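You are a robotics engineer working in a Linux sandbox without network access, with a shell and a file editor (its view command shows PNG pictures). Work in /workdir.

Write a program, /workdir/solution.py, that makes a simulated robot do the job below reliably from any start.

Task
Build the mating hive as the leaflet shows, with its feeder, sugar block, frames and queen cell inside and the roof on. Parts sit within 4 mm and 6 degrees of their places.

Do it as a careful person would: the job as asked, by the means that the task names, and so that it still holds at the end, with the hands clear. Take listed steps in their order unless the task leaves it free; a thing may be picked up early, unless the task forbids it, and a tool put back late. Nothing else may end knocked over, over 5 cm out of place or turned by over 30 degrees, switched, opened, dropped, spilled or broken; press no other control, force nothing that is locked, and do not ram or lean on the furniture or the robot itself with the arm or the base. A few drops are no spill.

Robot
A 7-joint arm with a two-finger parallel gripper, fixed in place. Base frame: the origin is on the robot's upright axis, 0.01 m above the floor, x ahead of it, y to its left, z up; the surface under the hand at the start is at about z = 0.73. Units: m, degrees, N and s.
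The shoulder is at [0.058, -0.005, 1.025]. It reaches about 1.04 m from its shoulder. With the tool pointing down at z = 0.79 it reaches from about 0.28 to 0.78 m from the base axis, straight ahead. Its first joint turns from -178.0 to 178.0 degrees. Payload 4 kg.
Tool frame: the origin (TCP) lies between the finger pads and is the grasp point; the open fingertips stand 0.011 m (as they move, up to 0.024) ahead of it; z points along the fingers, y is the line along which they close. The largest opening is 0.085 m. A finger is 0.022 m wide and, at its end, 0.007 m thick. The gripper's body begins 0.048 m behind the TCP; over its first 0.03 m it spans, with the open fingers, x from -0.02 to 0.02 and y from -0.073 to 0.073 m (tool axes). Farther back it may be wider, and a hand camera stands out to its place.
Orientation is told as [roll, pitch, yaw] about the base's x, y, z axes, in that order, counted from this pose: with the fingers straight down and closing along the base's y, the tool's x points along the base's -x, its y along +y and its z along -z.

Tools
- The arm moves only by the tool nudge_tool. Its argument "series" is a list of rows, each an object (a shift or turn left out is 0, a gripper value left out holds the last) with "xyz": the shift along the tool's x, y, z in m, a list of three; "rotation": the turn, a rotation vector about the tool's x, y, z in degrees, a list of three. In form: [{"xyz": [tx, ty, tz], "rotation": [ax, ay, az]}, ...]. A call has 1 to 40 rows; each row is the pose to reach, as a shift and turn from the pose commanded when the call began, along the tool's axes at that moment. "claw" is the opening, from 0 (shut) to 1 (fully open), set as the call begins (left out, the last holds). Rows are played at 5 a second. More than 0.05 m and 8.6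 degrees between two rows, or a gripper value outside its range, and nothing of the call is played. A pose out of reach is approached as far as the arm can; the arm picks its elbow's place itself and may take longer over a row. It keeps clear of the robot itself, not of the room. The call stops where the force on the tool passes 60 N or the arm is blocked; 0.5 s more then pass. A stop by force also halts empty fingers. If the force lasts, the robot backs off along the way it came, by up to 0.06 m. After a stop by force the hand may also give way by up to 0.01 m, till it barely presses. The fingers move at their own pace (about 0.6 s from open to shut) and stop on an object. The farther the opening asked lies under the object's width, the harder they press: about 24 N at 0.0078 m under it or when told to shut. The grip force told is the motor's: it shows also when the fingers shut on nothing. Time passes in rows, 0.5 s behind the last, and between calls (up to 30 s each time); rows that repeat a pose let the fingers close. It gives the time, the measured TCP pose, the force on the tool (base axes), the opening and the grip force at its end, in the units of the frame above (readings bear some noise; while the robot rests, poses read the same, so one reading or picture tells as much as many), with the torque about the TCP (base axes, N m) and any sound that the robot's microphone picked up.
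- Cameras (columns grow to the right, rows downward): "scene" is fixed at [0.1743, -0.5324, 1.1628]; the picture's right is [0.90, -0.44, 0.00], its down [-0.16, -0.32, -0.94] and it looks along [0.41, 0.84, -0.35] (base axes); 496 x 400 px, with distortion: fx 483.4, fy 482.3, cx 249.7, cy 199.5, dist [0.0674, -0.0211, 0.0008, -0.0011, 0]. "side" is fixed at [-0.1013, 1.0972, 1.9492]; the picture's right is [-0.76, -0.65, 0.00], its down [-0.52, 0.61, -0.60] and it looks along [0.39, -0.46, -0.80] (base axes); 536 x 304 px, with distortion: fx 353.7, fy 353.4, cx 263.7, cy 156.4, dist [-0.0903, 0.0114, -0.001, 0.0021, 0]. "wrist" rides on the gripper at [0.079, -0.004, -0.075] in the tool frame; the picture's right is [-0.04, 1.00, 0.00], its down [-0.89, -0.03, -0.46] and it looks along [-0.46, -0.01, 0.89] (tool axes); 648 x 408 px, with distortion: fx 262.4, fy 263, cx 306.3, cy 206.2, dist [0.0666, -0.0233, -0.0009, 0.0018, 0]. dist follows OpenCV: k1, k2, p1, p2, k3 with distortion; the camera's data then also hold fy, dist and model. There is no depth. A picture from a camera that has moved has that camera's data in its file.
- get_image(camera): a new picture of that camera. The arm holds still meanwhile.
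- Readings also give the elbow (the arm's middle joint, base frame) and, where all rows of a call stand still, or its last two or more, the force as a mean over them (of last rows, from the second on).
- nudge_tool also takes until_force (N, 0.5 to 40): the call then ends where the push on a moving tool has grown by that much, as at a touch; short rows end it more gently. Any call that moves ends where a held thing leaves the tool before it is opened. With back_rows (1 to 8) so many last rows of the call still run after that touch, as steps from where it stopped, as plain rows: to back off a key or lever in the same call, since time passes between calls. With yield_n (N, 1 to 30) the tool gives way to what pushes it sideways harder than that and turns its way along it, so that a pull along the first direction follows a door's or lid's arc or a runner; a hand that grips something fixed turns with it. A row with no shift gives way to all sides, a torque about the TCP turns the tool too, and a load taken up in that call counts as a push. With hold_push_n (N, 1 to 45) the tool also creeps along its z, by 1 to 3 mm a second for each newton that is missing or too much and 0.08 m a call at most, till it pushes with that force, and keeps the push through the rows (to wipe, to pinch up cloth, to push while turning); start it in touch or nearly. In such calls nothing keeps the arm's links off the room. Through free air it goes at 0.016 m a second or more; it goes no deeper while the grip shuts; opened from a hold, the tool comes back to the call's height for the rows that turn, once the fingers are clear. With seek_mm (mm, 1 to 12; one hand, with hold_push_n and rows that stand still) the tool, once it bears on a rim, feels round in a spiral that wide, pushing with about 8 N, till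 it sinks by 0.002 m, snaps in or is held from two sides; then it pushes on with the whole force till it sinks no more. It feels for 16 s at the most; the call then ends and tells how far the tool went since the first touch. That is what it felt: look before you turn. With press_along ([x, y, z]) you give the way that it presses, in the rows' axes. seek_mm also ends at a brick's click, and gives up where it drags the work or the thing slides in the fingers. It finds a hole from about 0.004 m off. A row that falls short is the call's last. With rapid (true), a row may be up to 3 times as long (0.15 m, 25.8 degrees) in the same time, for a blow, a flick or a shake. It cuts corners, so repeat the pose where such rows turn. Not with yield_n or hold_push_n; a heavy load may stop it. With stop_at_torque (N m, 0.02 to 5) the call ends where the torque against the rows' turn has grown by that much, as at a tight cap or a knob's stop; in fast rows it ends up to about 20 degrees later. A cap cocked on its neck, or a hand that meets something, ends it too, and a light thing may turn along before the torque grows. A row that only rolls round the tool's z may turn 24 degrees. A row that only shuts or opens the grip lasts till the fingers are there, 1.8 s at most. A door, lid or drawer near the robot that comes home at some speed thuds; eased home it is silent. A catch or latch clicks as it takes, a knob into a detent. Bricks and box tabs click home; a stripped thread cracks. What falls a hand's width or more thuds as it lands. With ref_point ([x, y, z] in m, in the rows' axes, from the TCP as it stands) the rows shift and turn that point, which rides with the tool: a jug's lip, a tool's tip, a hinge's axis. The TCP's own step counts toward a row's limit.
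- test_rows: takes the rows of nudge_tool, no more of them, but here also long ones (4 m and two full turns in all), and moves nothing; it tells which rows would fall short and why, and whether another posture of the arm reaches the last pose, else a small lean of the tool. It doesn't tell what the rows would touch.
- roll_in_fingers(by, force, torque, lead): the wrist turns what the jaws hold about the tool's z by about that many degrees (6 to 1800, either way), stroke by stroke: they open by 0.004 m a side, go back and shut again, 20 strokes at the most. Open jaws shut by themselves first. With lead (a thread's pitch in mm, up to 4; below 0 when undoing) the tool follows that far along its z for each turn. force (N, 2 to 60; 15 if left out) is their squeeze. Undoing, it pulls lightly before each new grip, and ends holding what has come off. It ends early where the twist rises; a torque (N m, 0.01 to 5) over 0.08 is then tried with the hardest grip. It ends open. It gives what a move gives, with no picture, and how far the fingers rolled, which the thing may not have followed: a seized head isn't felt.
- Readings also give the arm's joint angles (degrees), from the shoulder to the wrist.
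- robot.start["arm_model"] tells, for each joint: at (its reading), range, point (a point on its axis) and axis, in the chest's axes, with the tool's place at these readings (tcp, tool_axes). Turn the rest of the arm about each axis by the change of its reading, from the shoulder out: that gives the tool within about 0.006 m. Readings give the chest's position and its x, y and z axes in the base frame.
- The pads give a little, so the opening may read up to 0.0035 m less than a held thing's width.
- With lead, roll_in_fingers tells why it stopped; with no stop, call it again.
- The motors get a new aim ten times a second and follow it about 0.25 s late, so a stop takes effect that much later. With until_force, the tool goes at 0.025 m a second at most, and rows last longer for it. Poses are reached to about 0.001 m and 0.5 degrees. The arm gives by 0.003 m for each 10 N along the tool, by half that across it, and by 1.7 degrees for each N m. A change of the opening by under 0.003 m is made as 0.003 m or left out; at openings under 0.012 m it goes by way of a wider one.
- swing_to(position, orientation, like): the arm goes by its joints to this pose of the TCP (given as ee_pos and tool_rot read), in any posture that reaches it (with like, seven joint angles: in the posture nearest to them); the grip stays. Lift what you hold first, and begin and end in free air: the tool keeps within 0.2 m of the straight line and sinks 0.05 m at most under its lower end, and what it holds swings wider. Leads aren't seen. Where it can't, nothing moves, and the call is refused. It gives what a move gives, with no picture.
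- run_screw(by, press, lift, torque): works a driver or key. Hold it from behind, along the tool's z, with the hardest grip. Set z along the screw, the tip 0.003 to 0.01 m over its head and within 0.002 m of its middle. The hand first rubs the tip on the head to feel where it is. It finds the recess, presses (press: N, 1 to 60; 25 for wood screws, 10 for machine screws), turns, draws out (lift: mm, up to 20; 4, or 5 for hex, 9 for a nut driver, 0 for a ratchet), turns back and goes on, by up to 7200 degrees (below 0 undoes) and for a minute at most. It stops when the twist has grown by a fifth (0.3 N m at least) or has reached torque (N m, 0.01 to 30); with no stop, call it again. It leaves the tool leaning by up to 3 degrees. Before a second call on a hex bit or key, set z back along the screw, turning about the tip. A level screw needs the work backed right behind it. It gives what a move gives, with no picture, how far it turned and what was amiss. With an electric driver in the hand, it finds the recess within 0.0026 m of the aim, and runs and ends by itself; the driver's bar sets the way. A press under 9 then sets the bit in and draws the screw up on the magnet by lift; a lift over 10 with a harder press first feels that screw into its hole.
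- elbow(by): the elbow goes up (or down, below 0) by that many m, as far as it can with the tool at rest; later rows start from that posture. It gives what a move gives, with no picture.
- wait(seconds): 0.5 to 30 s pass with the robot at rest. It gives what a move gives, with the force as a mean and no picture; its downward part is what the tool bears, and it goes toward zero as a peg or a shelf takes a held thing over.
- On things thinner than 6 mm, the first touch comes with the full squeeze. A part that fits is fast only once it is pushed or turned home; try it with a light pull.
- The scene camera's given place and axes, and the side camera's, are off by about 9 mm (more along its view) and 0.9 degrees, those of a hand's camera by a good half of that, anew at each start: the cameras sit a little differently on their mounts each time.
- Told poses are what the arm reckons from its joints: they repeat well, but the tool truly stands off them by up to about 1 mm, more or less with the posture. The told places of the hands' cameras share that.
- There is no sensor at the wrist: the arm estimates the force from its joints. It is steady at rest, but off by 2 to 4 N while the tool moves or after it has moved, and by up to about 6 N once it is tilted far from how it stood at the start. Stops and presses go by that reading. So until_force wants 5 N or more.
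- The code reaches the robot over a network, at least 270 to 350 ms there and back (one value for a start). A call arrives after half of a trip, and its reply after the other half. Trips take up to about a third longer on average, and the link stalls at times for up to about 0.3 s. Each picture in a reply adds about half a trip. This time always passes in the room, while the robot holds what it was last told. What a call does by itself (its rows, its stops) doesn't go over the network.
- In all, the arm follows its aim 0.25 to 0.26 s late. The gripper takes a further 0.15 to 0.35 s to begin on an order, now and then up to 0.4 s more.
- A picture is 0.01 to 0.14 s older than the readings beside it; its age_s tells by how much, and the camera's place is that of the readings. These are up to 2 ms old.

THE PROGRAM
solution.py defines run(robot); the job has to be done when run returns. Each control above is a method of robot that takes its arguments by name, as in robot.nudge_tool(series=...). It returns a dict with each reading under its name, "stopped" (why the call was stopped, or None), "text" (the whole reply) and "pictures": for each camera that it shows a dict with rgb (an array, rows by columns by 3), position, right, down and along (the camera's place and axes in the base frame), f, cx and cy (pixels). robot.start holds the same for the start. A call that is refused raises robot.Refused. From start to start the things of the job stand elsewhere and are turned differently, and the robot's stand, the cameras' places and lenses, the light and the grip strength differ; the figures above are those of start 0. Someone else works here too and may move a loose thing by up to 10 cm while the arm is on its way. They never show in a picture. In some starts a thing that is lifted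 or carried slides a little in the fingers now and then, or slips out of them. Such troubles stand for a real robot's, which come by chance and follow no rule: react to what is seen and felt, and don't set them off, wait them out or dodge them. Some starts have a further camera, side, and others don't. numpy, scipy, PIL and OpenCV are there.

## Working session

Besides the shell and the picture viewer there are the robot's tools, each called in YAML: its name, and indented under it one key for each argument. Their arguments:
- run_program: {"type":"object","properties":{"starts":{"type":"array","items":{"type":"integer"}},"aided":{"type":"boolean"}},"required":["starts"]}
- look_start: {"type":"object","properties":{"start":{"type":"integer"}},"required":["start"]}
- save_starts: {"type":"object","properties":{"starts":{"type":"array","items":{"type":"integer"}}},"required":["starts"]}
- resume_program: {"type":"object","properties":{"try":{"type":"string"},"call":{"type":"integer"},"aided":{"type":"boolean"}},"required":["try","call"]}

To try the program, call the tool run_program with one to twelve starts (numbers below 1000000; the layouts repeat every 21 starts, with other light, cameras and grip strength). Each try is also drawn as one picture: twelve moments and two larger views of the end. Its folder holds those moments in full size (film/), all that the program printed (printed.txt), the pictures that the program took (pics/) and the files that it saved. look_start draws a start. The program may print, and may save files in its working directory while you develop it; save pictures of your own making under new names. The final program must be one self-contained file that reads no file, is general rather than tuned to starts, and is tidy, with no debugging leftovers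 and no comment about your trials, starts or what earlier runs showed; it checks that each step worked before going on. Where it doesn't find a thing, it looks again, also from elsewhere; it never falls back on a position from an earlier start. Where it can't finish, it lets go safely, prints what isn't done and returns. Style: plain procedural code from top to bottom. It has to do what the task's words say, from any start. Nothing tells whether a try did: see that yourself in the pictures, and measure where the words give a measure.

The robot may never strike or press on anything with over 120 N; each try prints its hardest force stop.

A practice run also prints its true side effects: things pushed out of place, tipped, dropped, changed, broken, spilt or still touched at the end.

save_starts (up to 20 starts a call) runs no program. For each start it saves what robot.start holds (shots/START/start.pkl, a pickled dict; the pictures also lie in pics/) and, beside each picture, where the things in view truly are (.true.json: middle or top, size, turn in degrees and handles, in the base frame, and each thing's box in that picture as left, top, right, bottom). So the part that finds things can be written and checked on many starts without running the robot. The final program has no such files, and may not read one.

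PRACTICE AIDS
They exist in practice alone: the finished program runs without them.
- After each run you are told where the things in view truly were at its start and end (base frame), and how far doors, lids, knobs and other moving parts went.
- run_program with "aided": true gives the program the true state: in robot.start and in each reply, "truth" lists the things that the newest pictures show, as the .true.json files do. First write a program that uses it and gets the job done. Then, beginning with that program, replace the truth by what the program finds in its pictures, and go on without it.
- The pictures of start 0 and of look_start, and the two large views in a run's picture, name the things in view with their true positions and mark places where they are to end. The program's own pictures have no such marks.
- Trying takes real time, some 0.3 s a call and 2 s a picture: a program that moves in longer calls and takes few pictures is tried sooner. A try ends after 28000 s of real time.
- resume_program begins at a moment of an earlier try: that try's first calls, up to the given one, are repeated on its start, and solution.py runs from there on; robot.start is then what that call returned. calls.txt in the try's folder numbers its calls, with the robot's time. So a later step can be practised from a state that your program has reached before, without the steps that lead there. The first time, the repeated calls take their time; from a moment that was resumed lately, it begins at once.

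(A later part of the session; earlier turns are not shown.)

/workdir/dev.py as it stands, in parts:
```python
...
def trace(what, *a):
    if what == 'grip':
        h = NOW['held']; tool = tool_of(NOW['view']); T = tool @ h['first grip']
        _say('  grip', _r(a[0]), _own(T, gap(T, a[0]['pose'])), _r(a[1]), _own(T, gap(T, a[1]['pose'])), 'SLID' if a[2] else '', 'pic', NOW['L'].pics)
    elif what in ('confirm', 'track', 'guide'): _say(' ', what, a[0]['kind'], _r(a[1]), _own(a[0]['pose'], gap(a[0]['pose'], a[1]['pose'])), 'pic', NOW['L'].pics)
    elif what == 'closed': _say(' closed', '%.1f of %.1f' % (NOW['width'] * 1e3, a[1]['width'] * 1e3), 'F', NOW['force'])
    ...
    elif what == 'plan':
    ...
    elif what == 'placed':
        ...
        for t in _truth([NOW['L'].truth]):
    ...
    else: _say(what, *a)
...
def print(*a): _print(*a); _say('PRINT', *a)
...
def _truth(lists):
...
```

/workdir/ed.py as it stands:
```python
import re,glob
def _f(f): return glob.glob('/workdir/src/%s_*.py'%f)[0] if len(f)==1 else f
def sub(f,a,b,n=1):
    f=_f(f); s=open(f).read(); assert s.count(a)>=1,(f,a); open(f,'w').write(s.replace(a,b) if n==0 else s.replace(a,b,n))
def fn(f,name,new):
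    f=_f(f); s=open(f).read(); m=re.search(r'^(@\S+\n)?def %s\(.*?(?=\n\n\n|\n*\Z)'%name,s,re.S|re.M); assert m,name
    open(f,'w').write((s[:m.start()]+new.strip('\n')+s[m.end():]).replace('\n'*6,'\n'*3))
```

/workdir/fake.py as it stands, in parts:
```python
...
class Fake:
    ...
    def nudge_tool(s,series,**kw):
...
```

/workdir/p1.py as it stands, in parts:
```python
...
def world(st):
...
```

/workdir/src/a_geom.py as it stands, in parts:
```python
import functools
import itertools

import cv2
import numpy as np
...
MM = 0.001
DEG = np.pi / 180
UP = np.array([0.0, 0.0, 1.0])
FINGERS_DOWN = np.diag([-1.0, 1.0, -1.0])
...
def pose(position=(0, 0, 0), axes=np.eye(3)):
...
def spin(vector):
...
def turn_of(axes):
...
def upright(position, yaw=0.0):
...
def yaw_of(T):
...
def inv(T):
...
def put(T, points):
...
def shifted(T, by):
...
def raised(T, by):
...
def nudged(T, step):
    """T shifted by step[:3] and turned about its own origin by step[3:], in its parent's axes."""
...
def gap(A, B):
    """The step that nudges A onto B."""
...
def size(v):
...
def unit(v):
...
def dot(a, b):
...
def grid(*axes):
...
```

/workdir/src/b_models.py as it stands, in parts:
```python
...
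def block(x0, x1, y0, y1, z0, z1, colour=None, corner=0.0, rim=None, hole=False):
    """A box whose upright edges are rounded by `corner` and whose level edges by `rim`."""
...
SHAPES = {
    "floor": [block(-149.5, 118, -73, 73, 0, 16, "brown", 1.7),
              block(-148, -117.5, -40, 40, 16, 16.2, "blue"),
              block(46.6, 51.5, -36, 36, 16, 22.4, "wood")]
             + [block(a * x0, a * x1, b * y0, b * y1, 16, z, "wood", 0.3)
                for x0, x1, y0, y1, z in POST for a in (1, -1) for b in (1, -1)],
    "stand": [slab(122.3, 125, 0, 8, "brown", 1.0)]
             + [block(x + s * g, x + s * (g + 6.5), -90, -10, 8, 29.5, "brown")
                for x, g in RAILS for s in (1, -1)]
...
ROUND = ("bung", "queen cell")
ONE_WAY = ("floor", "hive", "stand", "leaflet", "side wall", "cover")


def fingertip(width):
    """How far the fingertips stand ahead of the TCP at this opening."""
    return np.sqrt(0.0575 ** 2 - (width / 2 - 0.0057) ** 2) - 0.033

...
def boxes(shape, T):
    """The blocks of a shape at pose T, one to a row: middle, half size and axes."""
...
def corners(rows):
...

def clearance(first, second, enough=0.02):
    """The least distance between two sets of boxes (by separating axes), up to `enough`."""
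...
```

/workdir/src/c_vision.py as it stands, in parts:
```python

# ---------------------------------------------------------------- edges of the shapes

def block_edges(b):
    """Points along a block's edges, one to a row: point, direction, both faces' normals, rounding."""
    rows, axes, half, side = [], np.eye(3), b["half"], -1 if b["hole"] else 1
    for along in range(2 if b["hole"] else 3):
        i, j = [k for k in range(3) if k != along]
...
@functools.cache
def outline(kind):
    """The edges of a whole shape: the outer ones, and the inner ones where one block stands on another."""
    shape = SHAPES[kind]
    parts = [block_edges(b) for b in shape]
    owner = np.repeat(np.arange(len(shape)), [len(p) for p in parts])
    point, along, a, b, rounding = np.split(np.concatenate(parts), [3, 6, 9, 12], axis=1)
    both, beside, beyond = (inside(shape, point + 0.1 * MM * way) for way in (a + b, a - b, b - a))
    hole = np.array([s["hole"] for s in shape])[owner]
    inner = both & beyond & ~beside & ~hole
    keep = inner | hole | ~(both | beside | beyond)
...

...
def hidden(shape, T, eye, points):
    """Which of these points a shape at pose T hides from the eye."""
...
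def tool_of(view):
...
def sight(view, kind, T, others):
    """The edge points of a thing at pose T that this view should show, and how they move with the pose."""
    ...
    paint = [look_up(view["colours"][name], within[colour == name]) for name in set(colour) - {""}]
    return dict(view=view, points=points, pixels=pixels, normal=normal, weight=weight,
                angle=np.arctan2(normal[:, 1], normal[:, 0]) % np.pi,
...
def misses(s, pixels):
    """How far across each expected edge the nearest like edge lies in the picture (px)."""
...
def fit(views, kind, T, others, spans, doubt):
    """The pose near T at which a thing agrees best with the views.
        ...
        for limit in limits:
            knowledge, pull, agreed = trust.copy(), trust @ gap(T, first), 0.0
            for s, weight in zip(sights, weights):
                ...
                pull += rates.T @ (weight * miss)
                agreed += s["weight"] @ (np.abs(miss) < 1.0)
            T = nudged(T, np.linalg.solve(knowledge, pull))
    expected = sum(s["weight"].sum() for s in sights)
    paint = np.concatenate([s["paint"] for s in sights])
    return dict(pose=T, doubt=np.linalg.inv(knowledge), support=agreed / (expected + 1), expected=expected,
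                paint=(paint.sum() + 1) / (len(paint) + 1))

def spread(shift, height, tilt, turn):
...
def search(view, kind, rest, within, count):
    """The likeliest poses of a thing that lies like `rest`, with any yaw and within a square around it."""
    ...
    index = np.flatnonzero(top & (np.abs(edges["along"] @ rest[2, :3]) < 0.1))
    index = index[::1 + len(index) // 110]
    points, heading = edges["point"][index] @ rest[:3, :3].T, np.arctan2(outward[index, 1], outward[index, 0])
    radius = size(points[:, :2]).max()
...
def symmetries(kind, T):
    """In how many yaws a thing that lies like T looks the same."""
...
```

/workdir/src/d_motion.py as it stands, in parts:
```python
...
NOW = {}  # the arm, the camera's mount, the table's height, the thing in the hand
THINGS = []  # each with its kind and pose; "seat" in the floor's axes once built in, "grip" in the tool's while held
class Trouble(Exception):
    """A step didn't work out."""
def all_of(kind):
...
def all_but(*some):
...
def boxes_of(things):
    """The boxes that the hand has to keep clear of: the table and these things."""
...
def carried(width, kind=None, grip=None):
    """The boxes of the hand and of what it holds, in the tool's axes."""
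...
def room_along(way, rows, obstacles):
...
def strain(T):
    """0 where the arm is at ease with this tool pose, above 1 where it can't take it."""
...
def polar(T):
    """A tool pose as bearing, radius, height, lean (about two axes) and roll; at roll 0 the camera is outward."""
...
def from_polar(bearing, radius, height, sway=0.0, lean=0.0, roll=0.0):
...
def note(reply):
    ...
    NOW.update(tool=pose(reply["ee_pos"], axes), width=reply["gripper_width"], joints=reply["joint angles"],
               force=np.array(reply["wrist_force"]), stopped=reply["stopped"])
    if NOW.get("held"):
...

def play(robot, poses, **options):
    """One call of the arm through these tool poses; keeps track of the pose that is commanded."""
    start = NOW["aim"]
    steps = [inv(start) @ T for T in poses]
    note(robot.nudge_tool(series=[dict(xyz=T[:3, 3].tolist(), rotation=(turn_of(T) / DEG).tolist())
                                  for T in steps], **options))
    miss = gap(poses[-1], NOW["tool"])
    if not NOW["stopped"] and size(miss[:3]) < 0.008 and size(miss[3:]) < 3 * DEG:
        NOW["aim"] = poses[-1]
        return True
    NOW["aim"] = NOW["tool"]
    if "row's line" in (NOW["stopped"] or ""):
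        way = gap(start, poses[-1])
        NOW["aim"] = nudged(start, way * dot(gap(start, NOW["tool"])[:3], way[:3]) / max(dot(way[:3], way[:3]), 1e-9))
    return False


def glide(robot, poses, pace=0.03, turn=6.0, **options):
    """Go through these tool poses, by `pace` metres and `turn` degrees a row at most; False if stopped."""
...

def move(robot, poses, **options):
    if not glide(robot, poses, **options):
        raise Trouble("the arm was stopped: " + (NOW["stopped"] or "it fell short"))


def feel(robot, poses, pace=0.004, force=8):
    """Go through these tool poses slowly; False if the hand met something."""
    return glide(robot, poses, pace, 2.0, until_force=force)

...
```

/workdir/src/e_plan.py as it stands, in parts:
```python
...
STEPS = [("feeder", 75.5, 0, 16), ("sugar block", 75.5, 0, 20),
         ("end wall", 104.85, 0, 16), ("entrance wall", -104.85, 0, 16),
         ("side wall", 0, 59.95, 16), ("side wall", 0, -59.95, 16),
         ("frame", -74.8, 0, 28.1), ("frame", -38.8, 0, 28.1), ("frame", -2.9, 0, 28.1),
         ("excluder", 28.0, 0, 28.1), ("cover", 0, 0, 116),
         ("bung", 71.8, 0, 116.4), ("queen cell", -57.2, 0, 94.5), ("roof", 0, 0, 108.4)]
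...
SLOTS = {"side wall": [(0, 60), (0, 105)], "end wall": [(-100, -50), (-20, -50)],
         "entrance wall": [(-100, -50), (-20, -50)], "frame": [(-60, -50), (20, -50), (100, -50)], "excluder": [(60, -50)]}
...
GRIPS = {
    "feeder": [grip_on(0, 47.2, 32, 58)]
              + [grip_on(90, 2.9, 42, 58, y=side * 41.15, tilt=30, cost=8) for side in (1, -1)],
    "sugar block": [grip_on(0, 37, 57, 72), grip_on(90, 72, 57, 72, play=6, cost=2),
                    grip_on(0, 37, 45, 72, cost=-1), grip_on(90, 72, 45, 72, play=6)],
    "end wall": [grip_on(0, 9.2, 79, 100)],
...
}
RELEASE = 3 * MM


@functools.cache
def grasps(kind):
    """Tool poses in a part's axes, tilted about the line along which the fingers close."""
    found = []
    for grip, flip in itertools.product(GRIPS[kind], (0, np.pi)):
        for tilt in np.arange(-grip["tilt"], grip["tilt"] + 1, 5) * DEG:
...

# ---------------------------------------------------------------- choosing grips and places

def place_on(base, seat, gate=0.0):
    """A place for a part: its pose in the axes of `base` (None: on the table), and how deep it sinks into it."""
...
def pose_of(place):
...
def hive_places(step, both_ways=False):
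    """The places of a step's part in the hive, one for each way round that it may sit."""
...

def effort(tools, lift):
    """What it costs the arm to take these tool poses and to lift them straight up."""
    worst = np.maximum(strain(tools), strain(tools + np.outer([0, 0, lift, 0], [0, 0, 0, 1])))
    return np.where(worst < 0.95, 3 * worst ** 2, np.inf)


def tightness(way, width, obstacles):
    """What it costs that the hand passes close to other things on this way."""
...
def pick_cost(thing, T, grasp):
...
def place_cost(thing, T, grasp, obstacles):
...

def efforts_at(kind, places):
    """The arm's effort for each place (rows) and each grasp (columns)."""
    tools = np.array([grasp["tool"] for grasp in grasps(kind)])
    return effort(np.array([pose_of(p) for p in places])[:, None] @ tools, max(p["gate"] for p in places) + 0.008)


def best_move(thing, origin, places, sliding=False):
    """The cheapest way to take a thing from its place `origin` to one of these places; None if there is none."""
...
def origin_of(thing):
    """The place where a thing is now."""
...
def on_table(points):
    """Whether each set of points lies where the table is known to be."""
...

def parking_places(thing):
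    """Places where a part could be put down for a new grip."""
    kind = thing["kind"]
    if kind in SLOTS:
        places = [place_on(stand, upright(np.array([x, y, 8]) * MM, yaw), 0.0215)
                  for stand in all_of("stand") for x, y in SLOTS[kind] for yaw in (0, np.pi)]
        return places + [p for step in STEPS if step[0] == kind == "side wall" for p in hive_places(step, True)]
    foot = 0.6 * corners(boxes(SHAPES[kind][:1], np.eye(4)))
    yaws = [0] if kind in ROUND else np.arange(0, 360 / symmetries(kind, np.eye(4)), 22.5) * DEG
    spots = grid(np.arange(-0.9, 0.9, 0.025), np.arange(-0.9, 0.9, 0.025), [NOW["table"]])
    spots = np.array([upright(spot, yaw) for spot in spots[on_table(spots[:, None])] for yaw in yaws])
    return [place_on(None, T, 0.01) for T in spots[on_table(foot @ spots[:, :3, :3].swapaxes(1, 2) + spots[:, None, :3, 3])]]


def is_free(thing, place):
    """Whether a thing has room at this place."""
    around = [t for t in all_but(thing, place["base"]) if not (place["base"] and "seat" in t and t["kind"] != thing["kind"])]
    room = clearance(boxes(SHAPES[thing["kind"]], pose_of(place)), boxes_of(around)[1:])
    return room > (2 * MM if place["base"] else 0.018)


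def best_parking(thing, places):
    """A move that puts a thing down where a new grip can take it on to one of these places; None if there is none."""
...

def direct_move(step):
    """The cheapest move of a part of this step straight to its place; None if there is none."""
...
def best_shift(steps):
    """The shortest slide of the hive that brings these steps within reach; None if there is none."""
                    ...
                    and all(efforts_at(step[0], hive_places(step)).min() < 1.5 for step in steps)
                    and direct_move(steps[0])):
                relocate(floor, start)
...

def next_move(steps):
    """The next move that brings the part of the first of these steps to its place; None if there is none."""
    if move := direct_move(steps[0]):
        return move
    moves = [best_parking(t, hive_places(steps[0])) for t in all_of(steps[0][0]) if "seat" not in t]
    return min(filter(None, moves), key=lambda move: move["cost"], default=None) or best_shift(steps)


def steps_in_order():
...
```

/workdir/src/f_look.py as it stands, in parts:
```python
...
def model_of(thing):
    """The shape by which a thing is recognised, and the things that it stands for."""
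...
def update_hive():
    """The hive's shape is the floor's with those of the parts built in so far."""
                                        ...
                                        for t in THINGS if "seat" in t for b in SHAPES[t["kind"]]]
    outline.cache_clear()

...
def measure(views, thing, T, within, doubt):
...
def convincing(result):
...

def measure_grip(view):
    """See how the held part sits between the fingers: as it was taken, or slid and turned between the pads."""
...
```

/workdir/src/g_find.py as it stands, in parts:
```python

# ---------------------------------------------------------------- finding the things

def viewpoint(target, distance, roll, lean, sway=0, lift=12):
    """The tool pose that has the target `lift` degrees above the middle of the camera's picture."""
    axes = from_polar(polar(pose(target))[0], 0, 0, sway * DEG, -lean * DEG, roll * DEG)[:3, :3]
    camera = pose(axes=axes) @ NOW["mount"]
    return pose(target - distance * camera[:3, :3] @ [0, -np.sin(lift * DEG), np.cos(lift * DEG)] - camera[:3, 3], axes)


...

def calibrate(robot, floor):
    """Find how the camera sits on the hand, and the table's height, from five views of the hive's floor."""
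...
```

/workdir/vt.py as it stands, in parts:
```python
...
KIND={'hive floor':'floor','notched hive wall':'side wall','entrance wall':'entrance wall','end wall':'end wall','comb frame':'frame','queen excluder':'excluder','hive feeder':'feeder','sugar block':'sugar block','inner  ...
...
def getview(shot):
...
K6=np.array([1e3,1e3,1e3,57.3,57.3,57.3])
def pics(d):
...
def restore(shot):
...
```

View /workdir/v/a.png

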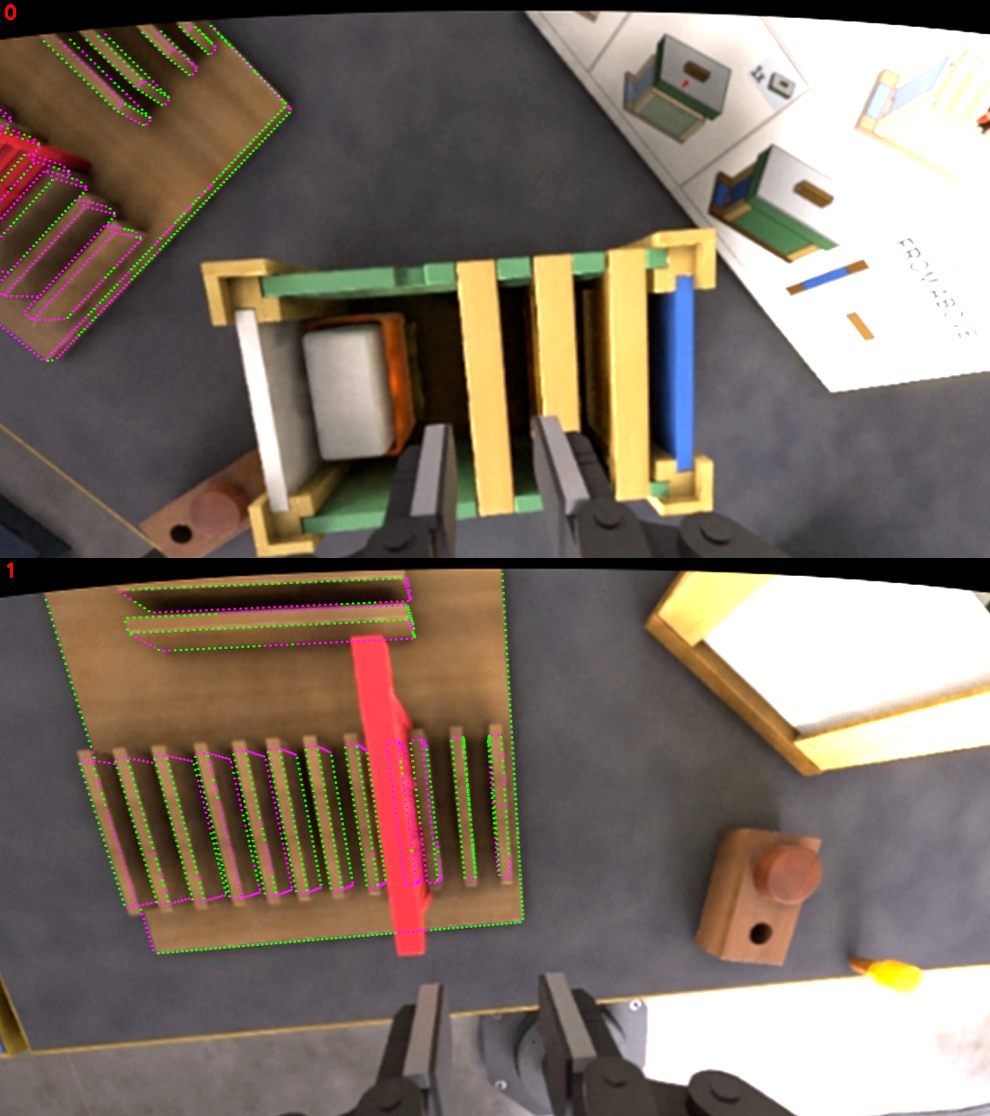

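```bash
cd /workdir && python - <<'E'
from ed import *
sub('b','-90, -10, 8, 29.5','-93.5, -6.5, 8, 29.5')
sub('c','''@functools.cache
def outline(kind):
    """The edges of a whole shape: the outer ones, and the inner ones where one block stands on another."""
    shape = SHAPES[kind]
''','''def outline(kind):
    if kind not in OUTLINES:
        OUTLINES[kind] = shape_edges(SHAPES[kind])
    return OUTLINES[kind]


def shape_edges(shape):
    """The edges of a whole shape: the outer ones, and the inner ones where one block stands on another."""
''')
sub('c','''edges of the shapes

''','''edges of the shapes

OUTLINES = {}


''')
sub('c','return dict(view=view, points=points,','return dict(view=view, index=index, points=points,')
sub('c','''            knowledge, pull, agreed = trust.copy(), trust @ gap(T, first), 0.0''','''            knowledge, pull, agreed, sharp = trust.copy(), trust @ gap(T, first), 0.0, 0.0''')
sub('c','''                agreed += s["weight"] @ (np.abs(miss) < 1.0)
''','''                agreed += s["weight"] @ (np.abs(miss) < 1.0)
                sharp += s["weight"] @ (1 / (1 + 4 * miss ** 2))
''')
sub('c','''                paint=(paint.sum() + 1) / (len(paint) + 1))''','''                sharp=sharp / (expected + 1), paint=(paint.sum() + 1) / (len(paint) + 1))''')
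sub('f','    outline.cache_clear()','    OUTLINES.pop("hive", None)')
fn('f','measure_grip','''
def fit_grip(view, name, T, sure, spans):
    """Fit the held part; `sure` and `spans` (mm, degrees) tell how it may shift and turn in the tool's axes."""
    tool, units = tool_of(view), np.repeat([MM, DEG], 3)
    axes = tool[:3, :3]
    lever = np.block([[axes, np.cross(axes.T, T[:3, 3] - tool[:3, 3]).T], [np.zeros((3, 3)), axes]])
    steps = np.eye(6)[[0, 2, 4]] * units * np.array(spans)[:, None]
    return fit([view], name, T, [], steps @ lever.T, lever @ np.diag((sure * units) ** 2) @ lever.T)


def learn_grip(view, T):
    """Note that the held part is at T, and just where the view shows its edges, to see later if it slides."""
    held = NOW["held"]
    s = sight(view, held["kind"], T, [])
    miss, rates = misses(s, s["pixels"]), dot(s["rates"].swapaxes(1, 2), s["normal"][:, None])[:, :3]
    edges = {name: values[s["index"]] for name, values in outline(held["kind"]).items()}
    edges["point"] = edges["point"] + (miss / dot(rates, rates))[:, None] * rates @ T[:3, :3]
    found, across = np.abs(miss) < 2.5, np.abs(s["normal"][:, 1]) > 0.8
    copies = found * np.where(across, np.clip(found.sum() // (2 * (found & across).sum() + 1), 1, 6), 1)
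    SHAPES["held"] = SHAPES[held["kind"]]
    OUTLINES["held"] = {name: np.repeat(values, copies, axis=0) for name, values in edges.items()}
    held["pose"], held["grip"] = T, inv(tool_of(view)) @ T
    held["first grip"] = held["grip"]


def measure_grip(view):
    """See how the held part sits between the fingers: as before, slid along them, or turned between the pads."""
    held, tool = NOW["held"], tool_of(view)
    T = tool @ held["first grip"]
    results = [fit_grip(view, "held", T, [0.3, 0.5, 0.3, 0.2, 0.1, 0.25], [0, 0, 0]),
               fit_grip(view, "held", shifted(T, 0.006 * tool[:3, 2]), [0.5, 0.5, 5, 0.2, 0.3, 0.25], [0, 8, 0]),
               fit_grip(view, "held", shifted(T, 0.003 * tool[:3, 2]), [1.5, 0.5, 5, 0.2, 4, 0.25], [3, 10, 16])]
    best = np.argmax([r["sharp"] - doubt for r, doubt in zip(results, (0, 0.07, 0.14))])
    held["grip"] = inv(tool) @ results[best]["pose"]
    held["pose"] = NOW["tool"] @ held["grip"]
    trace("grip", results, best)
    if best:
        held["first grip"] = held["grip"]
''')
E
cat > g2.py <<'E'
exec(open('vt.py').read())
np.set_printoptions(precision=1,floatmode='fixed')
R=[]
def trace(w,*a): R[:]=a
E={}
for d in sys.argv[1:]:
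    P=pics(d); st=None
    for n,p in enumerate(P):
        if not p or not any(t['held'] for t in p['x']['things']): st=None; continue
        if st and n-st[2]>7: continue
        v=restore(p); h=NOW['held']; tool=tool_of(v)
        if st is None:
            learn_grip(v,fit_grip(v,h['kind'],tool@h['grip'],[0.5,0.5,0.3,0.2,0.1,0.25],[1,0,0])['pose']); first=n; R[:]=[[],0]
        else: h['grip'],h['first grip']=st[:2]; measure_grip(v)
        st=(h['grip'],h['first grip'],first)
        C=corners(boxes(SHAPES[h['kind']],np.eye(4))); c=put(h['pose'],(C.min(0)+C.max(0))/2)
        T=[t for t in p['truth'] or [] if KIND.get(t['name'])==h['kind'] and size(t['centre']-c)<0.025]
        if not T: continue
        e=(T[0]['centre']-c)@tool[:3,:3]*1e3; tilt=np.degrees(np.arccos(min(1,h['pose'][2,2])))
        if n==first: e0=e
        E.setdefault(h['kind'],[]).append(size(e-e0))
        if R[1] or size(e-e0)>2 or abs(tilt-T[0]['tilt'])>1.3: print(d[9:],n,n-first,h['kind'],R[1],np.array([r['sharp']*100 for r in R[0]]).astype(int),'err',e-e0,'tilt %.1f'%tilt,T[0]['tilt'])
print({k:(len(v),round(np.median(v),1)) for k,v in E.items()})
E
python g2.py runs/012_* | cut -c1-250
```

```text
start11 32 3 end wall 1 [65 76 78] err [ 0.1 -1.0 -1.0] tilt 0.6 0
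start11 64 1 frame 2 [60 60 78] err [ 3.5 -0.0 -0.1] tilt 1.8 2
start11 65 2 frame 0 [79 80 82] err [ 2.8 -0.1 -0.2] tilt 1.0 0
start11 66 3 frame 0 [81 81 83] err [ 2.4 -0.4 -0.6] tilt 1.0 0
start11 67 4 frame 0 [81 81 81] err [ 2.5 -0.4 -0.5] tilt 1.0 0
start5 15 2 feeder 0 [65 65 65] err [ 2.4 -1.4 -0.5] tilt 0.3 0
start5 16 3 feeder 1 [23 62 61] err [ 1.6 -0.8 -0.1] tilt 0.3 0
start5 26 1 sugar block 0 [81 81 81] err [0.2 3.9 2.7] tilt 0.2 0
start5 27 2 sugar block 0 [79 79 79] err [-0.4  3.6  2.7] tilt 0.2 0
start5 28 3 sugar block 0 [79 79 79] err [-0.2  3.4  2.6] tilt 0.5 0
start5 33 2 sugar block 0 [90 91 90] err [ 2.0 -1.0 -1.0] tilt 0.3 0
start5 34 3 sugar block 0 [89 89 89] err [ 1.9 -0.7 -0.8] tilt 0.3 0
start5 35 4 sugar block 0 [65 65 76] err [ 2.1 -0.6 -0.2] tilt 0.3 0
start5 43 4 end wall 1 [75 82 84] err [ 0.7  0.0 -0.6] tilt 1.1 1
start7 31 4 end wall 0 [81 82 83] err [ 0.8  0.3 -0.6] tilt 2.3 1
start7 47 2 side wall 1 [64 72 73] err [-0.2  0.5 -1.4] tilt 0.3 0
start7 71 3 frame 2 [66 73 84] err [-0.5 -0.3  0.1] tilt 0.3 0
start7 116 1 bung 2 [35 38 72] err [ 0.1 -0.7  0.2] tilt 7.4 8
start9 22 1 sugar block 0 [76 77 77] err [-0.6  1.7  0.9] tilt 0.5 0
start9 39 2 entrance wall 0 [79 81 82] err [-2.0  0.1  0.7] tilt 0.2 0
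start9 41 4 entrance wall 2 [52 52 66] err [ 2.9  0.4 -3.4] tilt 3.4 0
start9 46 1 side wall 0 [71 72 72] err [ 1.1 -1.1  1.4] tilt 10.7 11
start9 47 2 side wall 0 [68 68 68] err [ 0.4 -2.2  1.4] tilt 0.1 0
start9 54 1 side wall 2 [35 45 52] err [ 0.7 -1.1  1.0] tilt 0.4 0
start9 57 4 side wall 2 [43 52 62] err [-0.1 -0.8  0.5] tilt 2.7 3
start9 58 5 side wall 2 [35 44 59] err [-0.2 -0.8 -1.8] tilt 12.6 14
start9 59 6 side wall 0 [53 54 54] err [ 0.3 -1.4 -0.8] tilt 12.7 15
start9 60 7 side wall 1 [54 63 64] err [-1.7 -1.3 -5.3] tilt 12.7 18
start9 97 1 side wall 2 [37 42 51] err [-0.1 -1.0  2.3] tilt 2.5 3
start9 98 2 side wall 0 [48 47 49] err [-0.2 -1.4  1.8] tilt 0.9 0
start9 99 3 side wall 0 [45 44 44] err [-0.1 -1.5  2.2] tilt 1.3 1
start9 100 4 side wall 2 [37 35 51] err [ 5.9 -1.6 -7.2] tilt 16.8 16
start9 101 5 side wall 0 [43 43 47] err [ 5.9 -1.0 -7.1] tilt 16.8 16
start9 102 6 side wall 0 [54 59 51] err [ 4.6 -1.5 -9.0] tilt 17.1 19
start9 103 7 side wall 0 [59 61 52] err [ 5.0 -1.4 -8.9] tilt 16.6 18
{'feeder': (16, np.float64(1.0)), 'sugar block': (25, np.float64(1.2)), 'end wall': (23, np.float64(0.9)), 'entrance wall': (15, np.float64(1.1)), 'side wall': (51, np.float64(1.1)), 'frame': (30, np.float64(0.7)), 'excluder': (10, np.float64(0.9)), 
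```

```bash
cd /workdir && python - <<'E'
from ed import *
sub('a','import itertools\n','import itertools\nimport re\n')
sub('b','''def clearance(first''','''def extent(kind, T=np.eye(4)):
    """The corners of the blocks of a thing at pose T."""
    return corners(boxes(SHAPES[kind], T))


def grounded(kind, T, z=0.0):
    """T, raised or lowered until the thing's lowest corner is at height z."""
    return raised(T, z - extent(kind, T)[:, 2].min())


def rests(kind):
    """The ways that a thing can lie on a level surface, upright first."""
    return [grounded(kind, pose(axes=spin([x * DEG, y * DEG, 0]))) for x, y in [(0, 0)] + TOPPLED.get(kind, [])]


def clearance(first''')
sub('b','''ONE_WAY = ("floor", "hive", "stand", "leaflet", "side wall", "cover")
''','''ONE_WAY = ("floor", "hive", "stand", "leaflet", "side wall", "cover")
TOPPLED = {"side wall": [(90, 0), (-90, 0)]}  # turns about x and y, degrees
TOPPLED |= dict.fromkeys(("feeder", "sugar block"), [(0, 90), (90, 0), (180, 0), (0, -90), (-90, 0)])
TOPPLED |= dict.fromkeys(ROUND, [(0, 90), (180, 0)])
TOPPLED |= dict.fromkeys(("end wall", "entrance wall", "frame", "excluder"), [(0, 90)])
''')
fn('d','play','''
def play(robot, poses, **options):
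    """One call of the arm through these tool poses; keeps track of the pose that is commanded."""
    start = NOW["aim"]
    steps = [inv(start) @ T for T in poses]
    reply = robot.nudge_tool(series=[dict(xyz=T[:3, 3].tolist(), rotation=(turn_of(T) / DEG).tolist())
                                     for T in steps], **options)
    note(reply)
    arrived = not NOW["stopped"] and "out of reach" not in reply["text"]
    NOW["aim"] = poses[-1] if arrived and "hold_push_n" not in options else NOW["tool"]
    if row := re.search(r"row (\\d+).*row's line", NOW["stopped"]):
        A, B = ([start] + list(poses))[int(row[1]) - 1:][:2]
        way = gap(A, B)
        NOW["aim"] = shifted(A, unit(way[:3]) * dot(gap(A, NOW["tool"])[:3], unit(way[:3])))
    return arrived
''')
sub('d','stopped=reply["stopped"])','stopped=reply["stopped"] or "")')
fn('d','move','''
def move(robot, poses, **options):
    """Go through these tool poses in free air, where the pose that is measured tells the one commanded."""
    if not glide(robot, poses, **options):
        raise Trouble(NOW["stopped"] or "the arm fell short")
    miss = gap(NOW["aim"], NOW["tool"])
    NOW["aim"] = nudged(NOW["aim"], miss if size(miss[:3]) > 0.002 or size(miss[3:]) > DEG else miss / 5)
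''')
s=open('src/e_plan.py').read()
i=s.index('RELEASE = 3 * MM'); j=s.index('# ---------------------------------------------------------------- choosing grips')
s=s[:i]+'''TURNING_GRIPS = {  # pinches from any side, to set a toppled part upright: axis, width and middle
    "feeder": [(0, 47.2, (0, 0, 29)), (2, 58, (0, 35, 29)), (2, 58, (0, -35, 29))],
    "sugar block": [(0, 37, (0, 0, 36)), (1, 72, (0, 0, 36)), (2, 72, (0, 0, 36))],
    "bung": [(1, 33.8, (0, 0, 13))],
    "queen cell": [(1, 21, (0, 0, 34))]}
RELEASE = 3 * MM


@functools.cache
def grasps(kind):
    """Tool poses in a part's axes, tilted about the line along which the fingers close."""
    found = []
    for grip, flip in itertools.product(GRIPS[kind], (0, np.pi)):
        for tilt in np.arange(-grip["tilt"], grip["tilt"] + 1, 5) * DEG:
            axes = spin([0, 0, grip["heading"] + flip + np.pi / 2]) @ spin([0, tilt, 0]) @ FINGERS_DOWN
            middle = np.r_[grip["place"], (grip["low"] + grip["top"]) / 2]
            tip = grip["low"] + min(0.011 * abs(np.sin(tilt)), grip["ledge"] * abs(np.tan(tilt)))
            ahead = (middle[2] - tip) / np.cos(tilt) - fingertip(grip["width"])
            cost = grip["cost"] + abs(tilt) / (12 * DEG) + (tilt / (30 * DEG)) ** 2 + 4 * max(-axes[2, 0], 0)
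            found.append(dict(grip, tool=pose(middle + ahead * axes[:, 2], axes), cost=cost))
    for (axis, width, middle), flip in itertools.product(TURNING_GRIPS.get(kind, []), (1, -1)):
        for tilt in np.arange(0, 360, 10) * DEG:
            across = flip * np.eye(3)[axis]
            fingers = spin(tilt * across) @ np.eye(3)[axis - 1]
            ahead = min(width / 8, 6) * MM - fingertip(width * MM)
            tool = pose(np.array(middle) * MM + ahead * fingers, np.c_[np.cross(across, fingers), across, fingers])
            found.append(dict(width=width * MM, play=6 * MM, tool=tool, cost=14))
    own = boxes(SHAPES[kind], np.eye(4))
    return [grasp for grasp in found if room_along([grasp["tool"]], carried(grasp["width"])[8:], own) > 3 * MM]


'''+s[j:]
open('src/e_plan.py','w').write(s)
fn('e','effort','''
def effort(tools, lift):
    """What it costs the arm to take these tool poses and to lift them straight up."""
    worst = np.maximum(strain(tools), strain(tools + lift * np.outer([0, 0, 1, 0], [0, 0, 0, 1])))
    over_table = (tools[..., 2, 2] < -0.35) & (tools[..., 2, 0] > -0.8) & (np.abs(tools[..., 2, 1]) < 0.75)
    return np.where((worst < 0.95) & over_table, 3 * worst ** 2, np.inf)
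''')
fn('e','efforts_at','''
def efforts_at(kind, places):
    """The arm's effort for each place (rows) and each grasp (columns)."""
    tools = np.array([grasp["tool"] for grasp in grasps(kind)])
    return np.array([effort(pose_of(place) @ tools, place["gate"] + 0.012) for place in places])
''')
fn('e','best_move','''
def cheapest_route(costs, goals, regrips):
    """The cheapest chain of (stop, grasp) from stop 0 to one of the goals; empty if there is none."""
    remaining, route, stop = np.full(len(costs), np.inf), [], 0
    remaining[goals] = 0
    for _ in range(regrips):
        remaining = np.minimum(remaining, (costs + (costs + remaining[:, None]).min(0)).min(1) + 12)
    onward = costs + remaining[:, None]
    while stop not in goals:
        totals = costs[stop] + onward.min(0)
        if totals.min() == np.inf:
            return []
        grasp = np.argmin(totals)
        route += [(stop, grasp), (stop := np.argmin(onward[:, grasp]), grasp)]
    return route


def best_move(thing, origin, places, spots=(), sliding=False):
    """The first move on the cheapest way of a thing from `origin` to one of the places; None if there is none.

    On the way it may be put down at some of the spots, for a new grip."""
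    options, stops, goals = grasps(thing["kind"]), [origin, *places, *spots], range(1, 1 + len(places))
    costs = np.array([g["cost"] for g in options]) / 2 + efforts_at(thing["kind"], stops)
    costs += [[stop.get("crowding", 0)] for stop in stops]
    positions = np.array([pose_of(stop)[:3, 3] for stop in stops])
    staying = boxes_of([t for t in all_but(thing) if not (sliding and ("seat" in t or t["kind"] == "floor"))])
    best, checked = None, set()
    for attempt in range(800):
        route = cheapest_route(costs, goals, 3 if spots else 0)
        if checked.issuperset(route) or best and attempt > 60:
            break
        for stop, grasp in set(route) - checked:
            checked.add((stop, grasp))
            pair = thing, pose_of(stops[stop]), options[grasp]
            costs[stop, grasp] += place_cost(*pair, staying) if stop in goals else pick_cost(*pair)
            if stop > goals[-1] and costs[stop, grasp] == np.inf:
                costs[goals.stop:][size(positions[goals.stop:] - positions[stop]) < 0.05] += 0.1
        cost = sum(costs[pair] for pair in route) + 6 * (len(route) - 2)
        if cost < (best["cost"] if best else np.inf):
            best = dict(thing=thing, grasp=options[route[0][1]], origin=origin, place=stops[route[1][0]],
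                        cost=cost, parking=len(route) > 2)
    return best
''')
fn('e','parking_places','''
def parking_places(thing):
    """Free places where a part could be put down for a new grip."""
    kind, places = thing["kind"], []
    if kind in SLOTS:
        places = [place_on(stand, upright(np.array([x, y, 8]) * MM, yaw), 0.0215)
                  for stand in all_of("stand") for x, y in SLOTS[kind] for yaw in (0, np.pi)]
        places += [p for step in STEPS if step[0] == kind == "side wall" for p in hive_places(step, True)]
        others = boxes_of([t for t in all_but(thing) if t["kind"] in SLOTS])[1:]
        return [p for p in places if clearance(boxes(SHAPES[kind], pose_of(p)), others) > 2 * MM]
    toppled, others = thing["pose"][2, 2] < 0.9, boxes_of(all_but(thing))[1:]
    spots = grid(*[np.arange(-1, 1, 0.045 if toppled else 0.03)] * 2, [NOW["table"]])
    for rest in rests(kind) if toppled else rests(kind)[:1]:
        rest = shifted(rest, -extent(kind, rest).mean(0) * [1, 1, 0])
        yaws = np.arange(0, 360 if toppled else 360 / symmetries(kind, rest), 30) * DEG
        for spot, yaw in itertools.product(spots[on_table(spots[:, None])], yaws):
            T = upright(spot, yaw) @ rest
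            room = clearance(boxes(SHAPES[kind], T), others, 0.08)
            if room > 0.018 and on_table(spot + 0.6 * (extent(kind, T) - spot)):
                places.append(dict(place_on(None, T, 0.01), crowding=2 - room / 0.04))
    return places
''')
fn('e','is_free','')
fn('e','best_parking','')
fn('e','direct_move','''
def move_for(step, parking=False):
    """The cheapest first move of a part of this step toward its place; None if there is none."""
    moves = [best_move(thing, origin_of(thing), hive_places(step), parking_places(thing) if parking else [])
             for thing in all_of(step[0]) if "seat" not in thing]
    return min(filter(None, moves), key=lambda move: move["cost"], default=None)
''')
sub('e','and direct_move(steps[0])','and move_for(steps[0])')
fn('e','next_move','''
def next_move(steps):
    """The next move toward the first of these steps: straight, by a new grip, or with the hive drawn nearer."""
    move = move_for(steps[0])
    if move and move["cost"] < 16:
        return move
    return move_for(steps[0], parking=True) or move or best_shift(steps)
''')
s=open('src/e_plan.py').read(); import re; open('src/e_plan.py','w').write('\n\n'+re.sub(r'\n{4,}','\n\n\n',s).lstrip('\n'))
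E
cat > p3.py <<'E'
import sys; A=sys.argv[1:]; __name__='x'
exec(open('p1.py').read())
rng=np.random.default_rng(int(A[0]))
for st in map(int,A[1:]):
  out=[]
  for n,kind,r in ((0,'feeder',1),(0,'feeder',3),(1,'sugar block',1)):
    fl=world(st); t=all_of(kind)[0]; t0=time.time()
    if n: f=all_of('feeder')[0]; P=hive_places(STEPS[0])[0]; f['seat']=P['seat']; f['pose']=pose_of(P)
    for _ in range(300):
        T=upright(t['pose'][:3,3]+np.r_[rng.normal(size=2)*0.04,0],rng.uniform(0,6.28))@rests(kind)[r]
        if clearance(boxes(SHAPES[kind],T),boxes_of(all_but(t))[1:])>0.003: break
    t['pose']=T; s=kind[:4]+str(r)
    for k in range(6):
        m=move_for(STEPS[n],True)
        if not m: s+=' XXX'; break
        t['pose']=pose_of(m['place']); s+=' %.0f'%m['cost']
        if not m['parking']: break
    out.append(s+' (%.0fs)'%(time.time()-t0))
  print(st,' | '.join(out),flush=True)
E
(python p1.py 5 7 9 10 11 15 20 > /tmp/a.txt 2>&1;  python p3.py 1 9 12 14 >> /tmp/a.txt 2>&1 ) &  timeout 550 python p3.py 0 0 1 2 3 7 16 > /tmp/b.txt 2>&1; wait; cat /tmp/a.txt /tmp/b.txt
```

```text
5 L suga 22/45 Pt 2/10 | side 8/20* | side 9/30* | cove 15/0 Pt 1/10 | roof 8/45* 4s
7 L side 39/30* Pf 18/0 Pf 6/15* | side 8/35 | roof 2/10* 2s
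9 L feed 16/15* | side 7/10 2s
10 L side 21/5 Pf 6/10* | cove 0/0* | quee 11/10 | roof 6/40* 2s
11 L entr 1/5* PSLIDE by floor [-15.   0.  36.] 11/40 | side 10/5* | side 0/0 PSLIDE by side wall [-60. -75. -27.] 10/15* | roof 7/40* 11s
15 - side 7/20* | side 8/25* | roof 16/20 Pt 2/10* 1s
20 - side 7/0 | side 18/15* Pf 0/0 | roof 6/35* 2s
9 feed1 XXX (2s) | feed3 XXX (2s) | suga1 49 14 (6s)
12 feed1 109 59 20 0 (26s) | feed3 87 57 24 0 (10s) | suga1 10 (3s)
14 feed1 48 18 (4s) | feed3 105 66 28 0 (8s) | suga1 32 1 (3s)
0 feed1 44 17 (5s) | feed3 79 50 23 0 (11s) | suga1 39 9 (7s)
1 feed1 50 22 (4s) | feed3 59 24 0 (5s) | suga1 21 (2s)
2 feed1 XXX (6s) | feed3 XXX (5s) | suga1 18 (2s)
3 feed1 XXX (2s) | feed3 101 57 23 1 (8s) | suga1 43 10 (5s)
7 feed1 46 17 (5s) | feed3 48 19 0 (5s) | suga1 11 (2s)
16 feed1 48 16 (4s) | feed3 129 90 48 19 0 (19s) | suga1 9 (2s)
```

```bash
cd /workdir && python - <<'E'
from ed import *
sub('c','''    index = index[::1 + len(index) // 110]
''','''    index = index[~hidden(SHAPES[kind], rest, rest[:3, 3] + 50 * UP, put(rest, edges["point"][index]) + MM * UP)]
    index = index[::1 + len(index) // 110]
''')
sub('g','''def calibrate(robot, floor):''','''def merit(result):
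    """How well a fit bears out that the thing is there."""
    return result["support"] * (0.4 + 0.6 * result["paint"]) * result["expected"] / (result["expected"] + 8)


def has_room(thing, T):
    """Whether a thing could be at T without running into the others."""
    others = boxes_of([t for t in all_but(*model_of(thing)[1], NOW["held"]) if t["kind"] != "leaflet"])[1:]
    return clearance(boxes(SHAPES[thing["kind"]], T), others) > -0.012


def best_guess(views, thing, guesses, doubt):
    """Of these rough poses, the one that fits the views best; None if none is convincing."""
    results = [measure(views, thing, T, 0.012, doubt) for T in guesses]
    trace("guesses", thing, results)
    return max(filter(convincing, results), key=merit, default=None)


def sweep(views, thing, poses, within, doubt):
    """Search the views for a thing that lies like one of these poses and within a square around it."""
    name, guesses = model_of(thing)[0], []
    found = [(score, T, view) for view in views for rest in poses for score, T in search(view, name, rest, within, 3)]
    found = sorted((f for f in found if has_room(thing, f[1])), key=lambda f: -f[0])[:8 + 2 * len(poses)]
    for result in sorted((measure([view], thing, T, 0.008, doubt) for _, T, view in found), key=merit, reverse=True):
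        if merit(result) > 0.2 and all(size(gap(T, result["pose"]) * [1, 1, 1, .02, .02, .02]) > 0.008 for T in guesses):
            guesses.append(result["pose"])
    return best_guess(views, thing, guesses[:3 + len(poses)], doubt)


def slot_poses(thing):
    """The poses that a part would have in the free slots of the stand."""
    poses = [stand["pose"] @ upright(np.array([x, y, 8]) * MM, yaw)
             for stand in all_of("stand") for x, y in SLOTS.get(thing["kind"], [])
             for yaw in np.arange(0, 360 / symmetries(thing["kind"], np.eye(4)), 180) * DEG]
    others = np.array([t["pose"][:3, 3] for t in all_but(thing)])
    return [T for T in poses if size(others - T[:3, 3]).min() > 0.015]


def discover(views, kind, doubt):
    """Add a thing of this kind to those known, if the views show one on the table."""
    thing = dict(kind=kind, pose=np.eye(4))
    middle = from_polar(NOW["bearing"], 0.55, NOW["table"])[:3, 3]
    poses = [shifted(rest, middle) for rest in USUAL.get(kind, []) + rests(kind) * (kind != "leaflet")]
    result = (best_guess(views, thing, slot_poses(thing), doubt) or sweep(views, thing, poses[:1], 0.7, doubt)
              or sweep(views, thing, poses[1:], 0.7, doubt))
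    if result:
        THINGS.append(dict(thing, pose=result["pose"]))
    return bool(result)


def calibrate(robot, floor):''')
sub('g','''finding the things

''','''finding the things

WANTED = ["floor", "leaflet", "roof", "cover", "stand", "side wall", "side wall", "excluder", "entrance wall",
          "end wall", "frame", "frame", "frame", "feeder", "sugar block", "plug block", "bung", "queen cell"]
USUAL = {"bung": [pose([0, 0, 0.028])], "leaflet": [pose([0, 0, 0.133], spin([60 * DEG, 0, 0]))]}


''')
E
cat > d1.py <<'E'
exec(open('vt.py').read())
np.set_printoptions(precision=1,floatmode='fixed')
exec(open('dev.py').read().split('_KIND=')[1].split('class _Log')[0].join(['_KIND=','']))
R=[]
def trace(w,*a): R[:]=a[1]
def err(t,TT,dz):
    c=[q for q in TT if q['kind']==t['kind']]
    if not c: return None
    q=min(c,key=lambda q:size(q['pose'][:3,3]-t['pose'][:3,3])); g=gap(q['pose'],t['pose'])*K6
    s=360/symmetries(t['kind'],np.eye(4)); a=0 if t['kind'] in ROUND else (np.degrees(yaw_of(t['pose']@inv(q['pose'])))+s/2)%s-s/2
    return np.r_[g[:3],a]
S={}
for d in sys.argv[1:]:
    P=pics(d); TT=_truth([P[1]['start'].get('truth')]+[p['truth'] for p in P[1:11]]); restore(P[11]); fix,table=NOW['eye fix'],NOW['table']
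    V=[getview(p) for p in P[1:11]]; sc=P[1]['start']['pictures']['scene']
    NOW.update(bearing=polar(pose(sc['position']+np.array(sc['along'])*(0.8-sc['position'][2])/sc['along'][2]))[0],held=None); t0=time.time(); out=[]
    for stage in (0,1):
        THINGS[:]=[]; update_hive(); NOW.update({'eye fix':fix if stage else np.eye(4),'table':table if stage else 0.73})
        for k in WANTED if stage else WANTED[:2]:
            ok=discover(V if stage else V[:5],k,spread(0.01,0.001,0.2,4) if stage else spread(0.01,0.008,0.5,4))
            if not ok: out.append('%d MISSING %s %s'%(stage,k,['%.2f/%d/%.2f'%(r['support'],r['expected'],r['paint']) for r in R[:3]])); continue
            e=err(THINGS[-1],TT,0); b=max(R,key=merit); o=[merit(r) for r in R if size(r['pose'][:3,3]-b['pose'][:3,3])>0.02 and k not in('frame','side wall') or k in ONE_WAY and size(gap(r['pose'],b['pose'])[3:])>1]
            S.setdefault((stage,k),[]).append([b['support'],b['paint'],merit(b),max(o+[0])])
            if e is None or size(e[:3])>(3 if stage and k!='leaflet' else 15) or abs(e[3])>2: out.append('%d %s %s'%(stage,k,e))
    print(d[5:],'%.0fs'%(time.time()-t0),out,flush=True)
for k,v in S.items(): v=np.array(v)*100; print(k,'min sup/paint/merit',v.min(0)[:3].astype(int),'rival',int(v.max(0)[3]),end='; ')
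E
python d1.py runs/012_*
```

```text
012_start11 85s ['0 leaflet None', '1 MISSING leaflet []', '1 MISSING stand []', '1 side wall [ 1.3  0.5 -8.0  0.1]', '1 side wall [ 1.3  0.5 -8.0  0.0]', "1 MISSING excluder ['0.33/419/0.16', '0.32/444/0.19', '0.26/475/0.07']", '1 entrance wall [ 305.8 -353.8   -2.3   -5.3]', '1 end wall [ 506.2 -458.8   -3.0  -89.8]', '1 frame [ 0.4 -2.2 -7.6  0.0]', '1 frame [ 0.4 -2.1 -7.7  0.0]', '1 frame [ 0.4 -2.1 -7.6  0.0]']
012_start5 75s ['0 floor [-4.5 -8.9 15.6 -0.7]', '0 leaflet None', '1 MISSING leaflet []', '1 roof [-2.8 -2.1 -1.2 -0.3]', '1 cover [-3.8 -0.5 -0.6 -0.7]', '1 MISSING stand []', '1 side wall [ 1.7 -0.7 -4.8  0.6]', '1 side wall [ 4.0  1.8 -8.1 -0.2]', '1 excluder [ 0.9 -0.8 -7.7  0.3]', '1 entrance wall [ 1.0 -3.3 -7.0  0.3]', '1 end wall [ 243.8 -683.6   -3.8  -27.9]', '1 frame [ 0.3 -0.2 -7.7  0.9]', '1 frame [-3.8 11.4 -6.6 -0.2]', '1 frame [ 1.5 13.3 -6.7 -0.2]', '1 sugar block [-1.1 -4.0 -0.1 -0.5]']
012_start7 95s ['0 MISSING leaflet []', '1 MISSING leaflet []', '1 MISSING stand []', '1 excluder [  -5.8 -310.0    1.1   -5.1]', '1 entrance wall [-83.0 323.0  -3.3  88.5]', "1 MISSING end wall ['0.30/234/0.15', '0.40/442/0.90', '0.42/453/0.97']", '1 frame [-0.6 -2.5 -7.1 -0.4]', "1 MISSING frame ['0.19/335/0.85', '0.25/432/0.40', '0.28/415/0.48']", "1 MISSING frame ['0.19/335/0.85', '0.25/432/0.40', '0.28/415/0.48']"]
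012_start9 99s ['0 leaflet [-234.6 -747.1  -13.9  -90.7]', '1 MISSING leaflet []', '1 MISSING stand []', '1 side wall [-1.8  0.2 -6.4 -0.1]', '1 side wall [-1.6  0.1 -4.8 -0.1]', "1 MISSING excluder ['0.27/332/0.16', '0.22/328/0.17', '0.32/318/0.19']", '1 entrance wall [-1.4  1.1 -7.4  0.4]', '1 end wall [ 233.7 -688.5   -2.6   -9.5]', "1 MISSING frame ['0.24/421/0.85', '0.33/390/0.77', '0.30/231/0.31']", "1 MISSING frame ['0.24/421/0.85', '0.33/390/0.77', '0.30/231/0.31']", "1 MISSING frame ['0.24/421/0.85', '0.33/390/0.77', '0.30/231/0.31']"]
(0, 'floor') min sup/paint/merit [50 86 45] rival 38; (0, 'leaflet') min sup/paint/merit [50 64 47] rival 43; (1, 'floor') min sup/paint/merit [69 92 66] rival 62; (1, 'roof') min sup/paint/merit [77 98 75] rival 29; (1, 'cover') min sup/paint/merit [65 97 64] rival 72; (1, 'side wall') min sup/paint/merit [46 99 45] rival 43; (1, 'entrance wall') min sup/paint/merit [47 70 37] rival 42; (1, 'end wall') min sup/paint/merit [43 86 39] rival 37; (1, 'frame') min sup/paint/merit [46 86 42] rival 0; (1, 'feeder') min sup/paint/merit [78 83 72] rival 30; (1, 'sugar block') min sup/paint/merit [82 95 80] rival 45; (1, 'plug block') min sup/paint/merit [79 78 70] rival 25; (1, 'bung') min sup/paint/merit [63 94 61] rival 23; (1, 'queen cell') min sup/paint/merit [66 81 57] rival 24; (1, 'excluder') min sup/paint/merit [45 17 34] rival 28; 
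```

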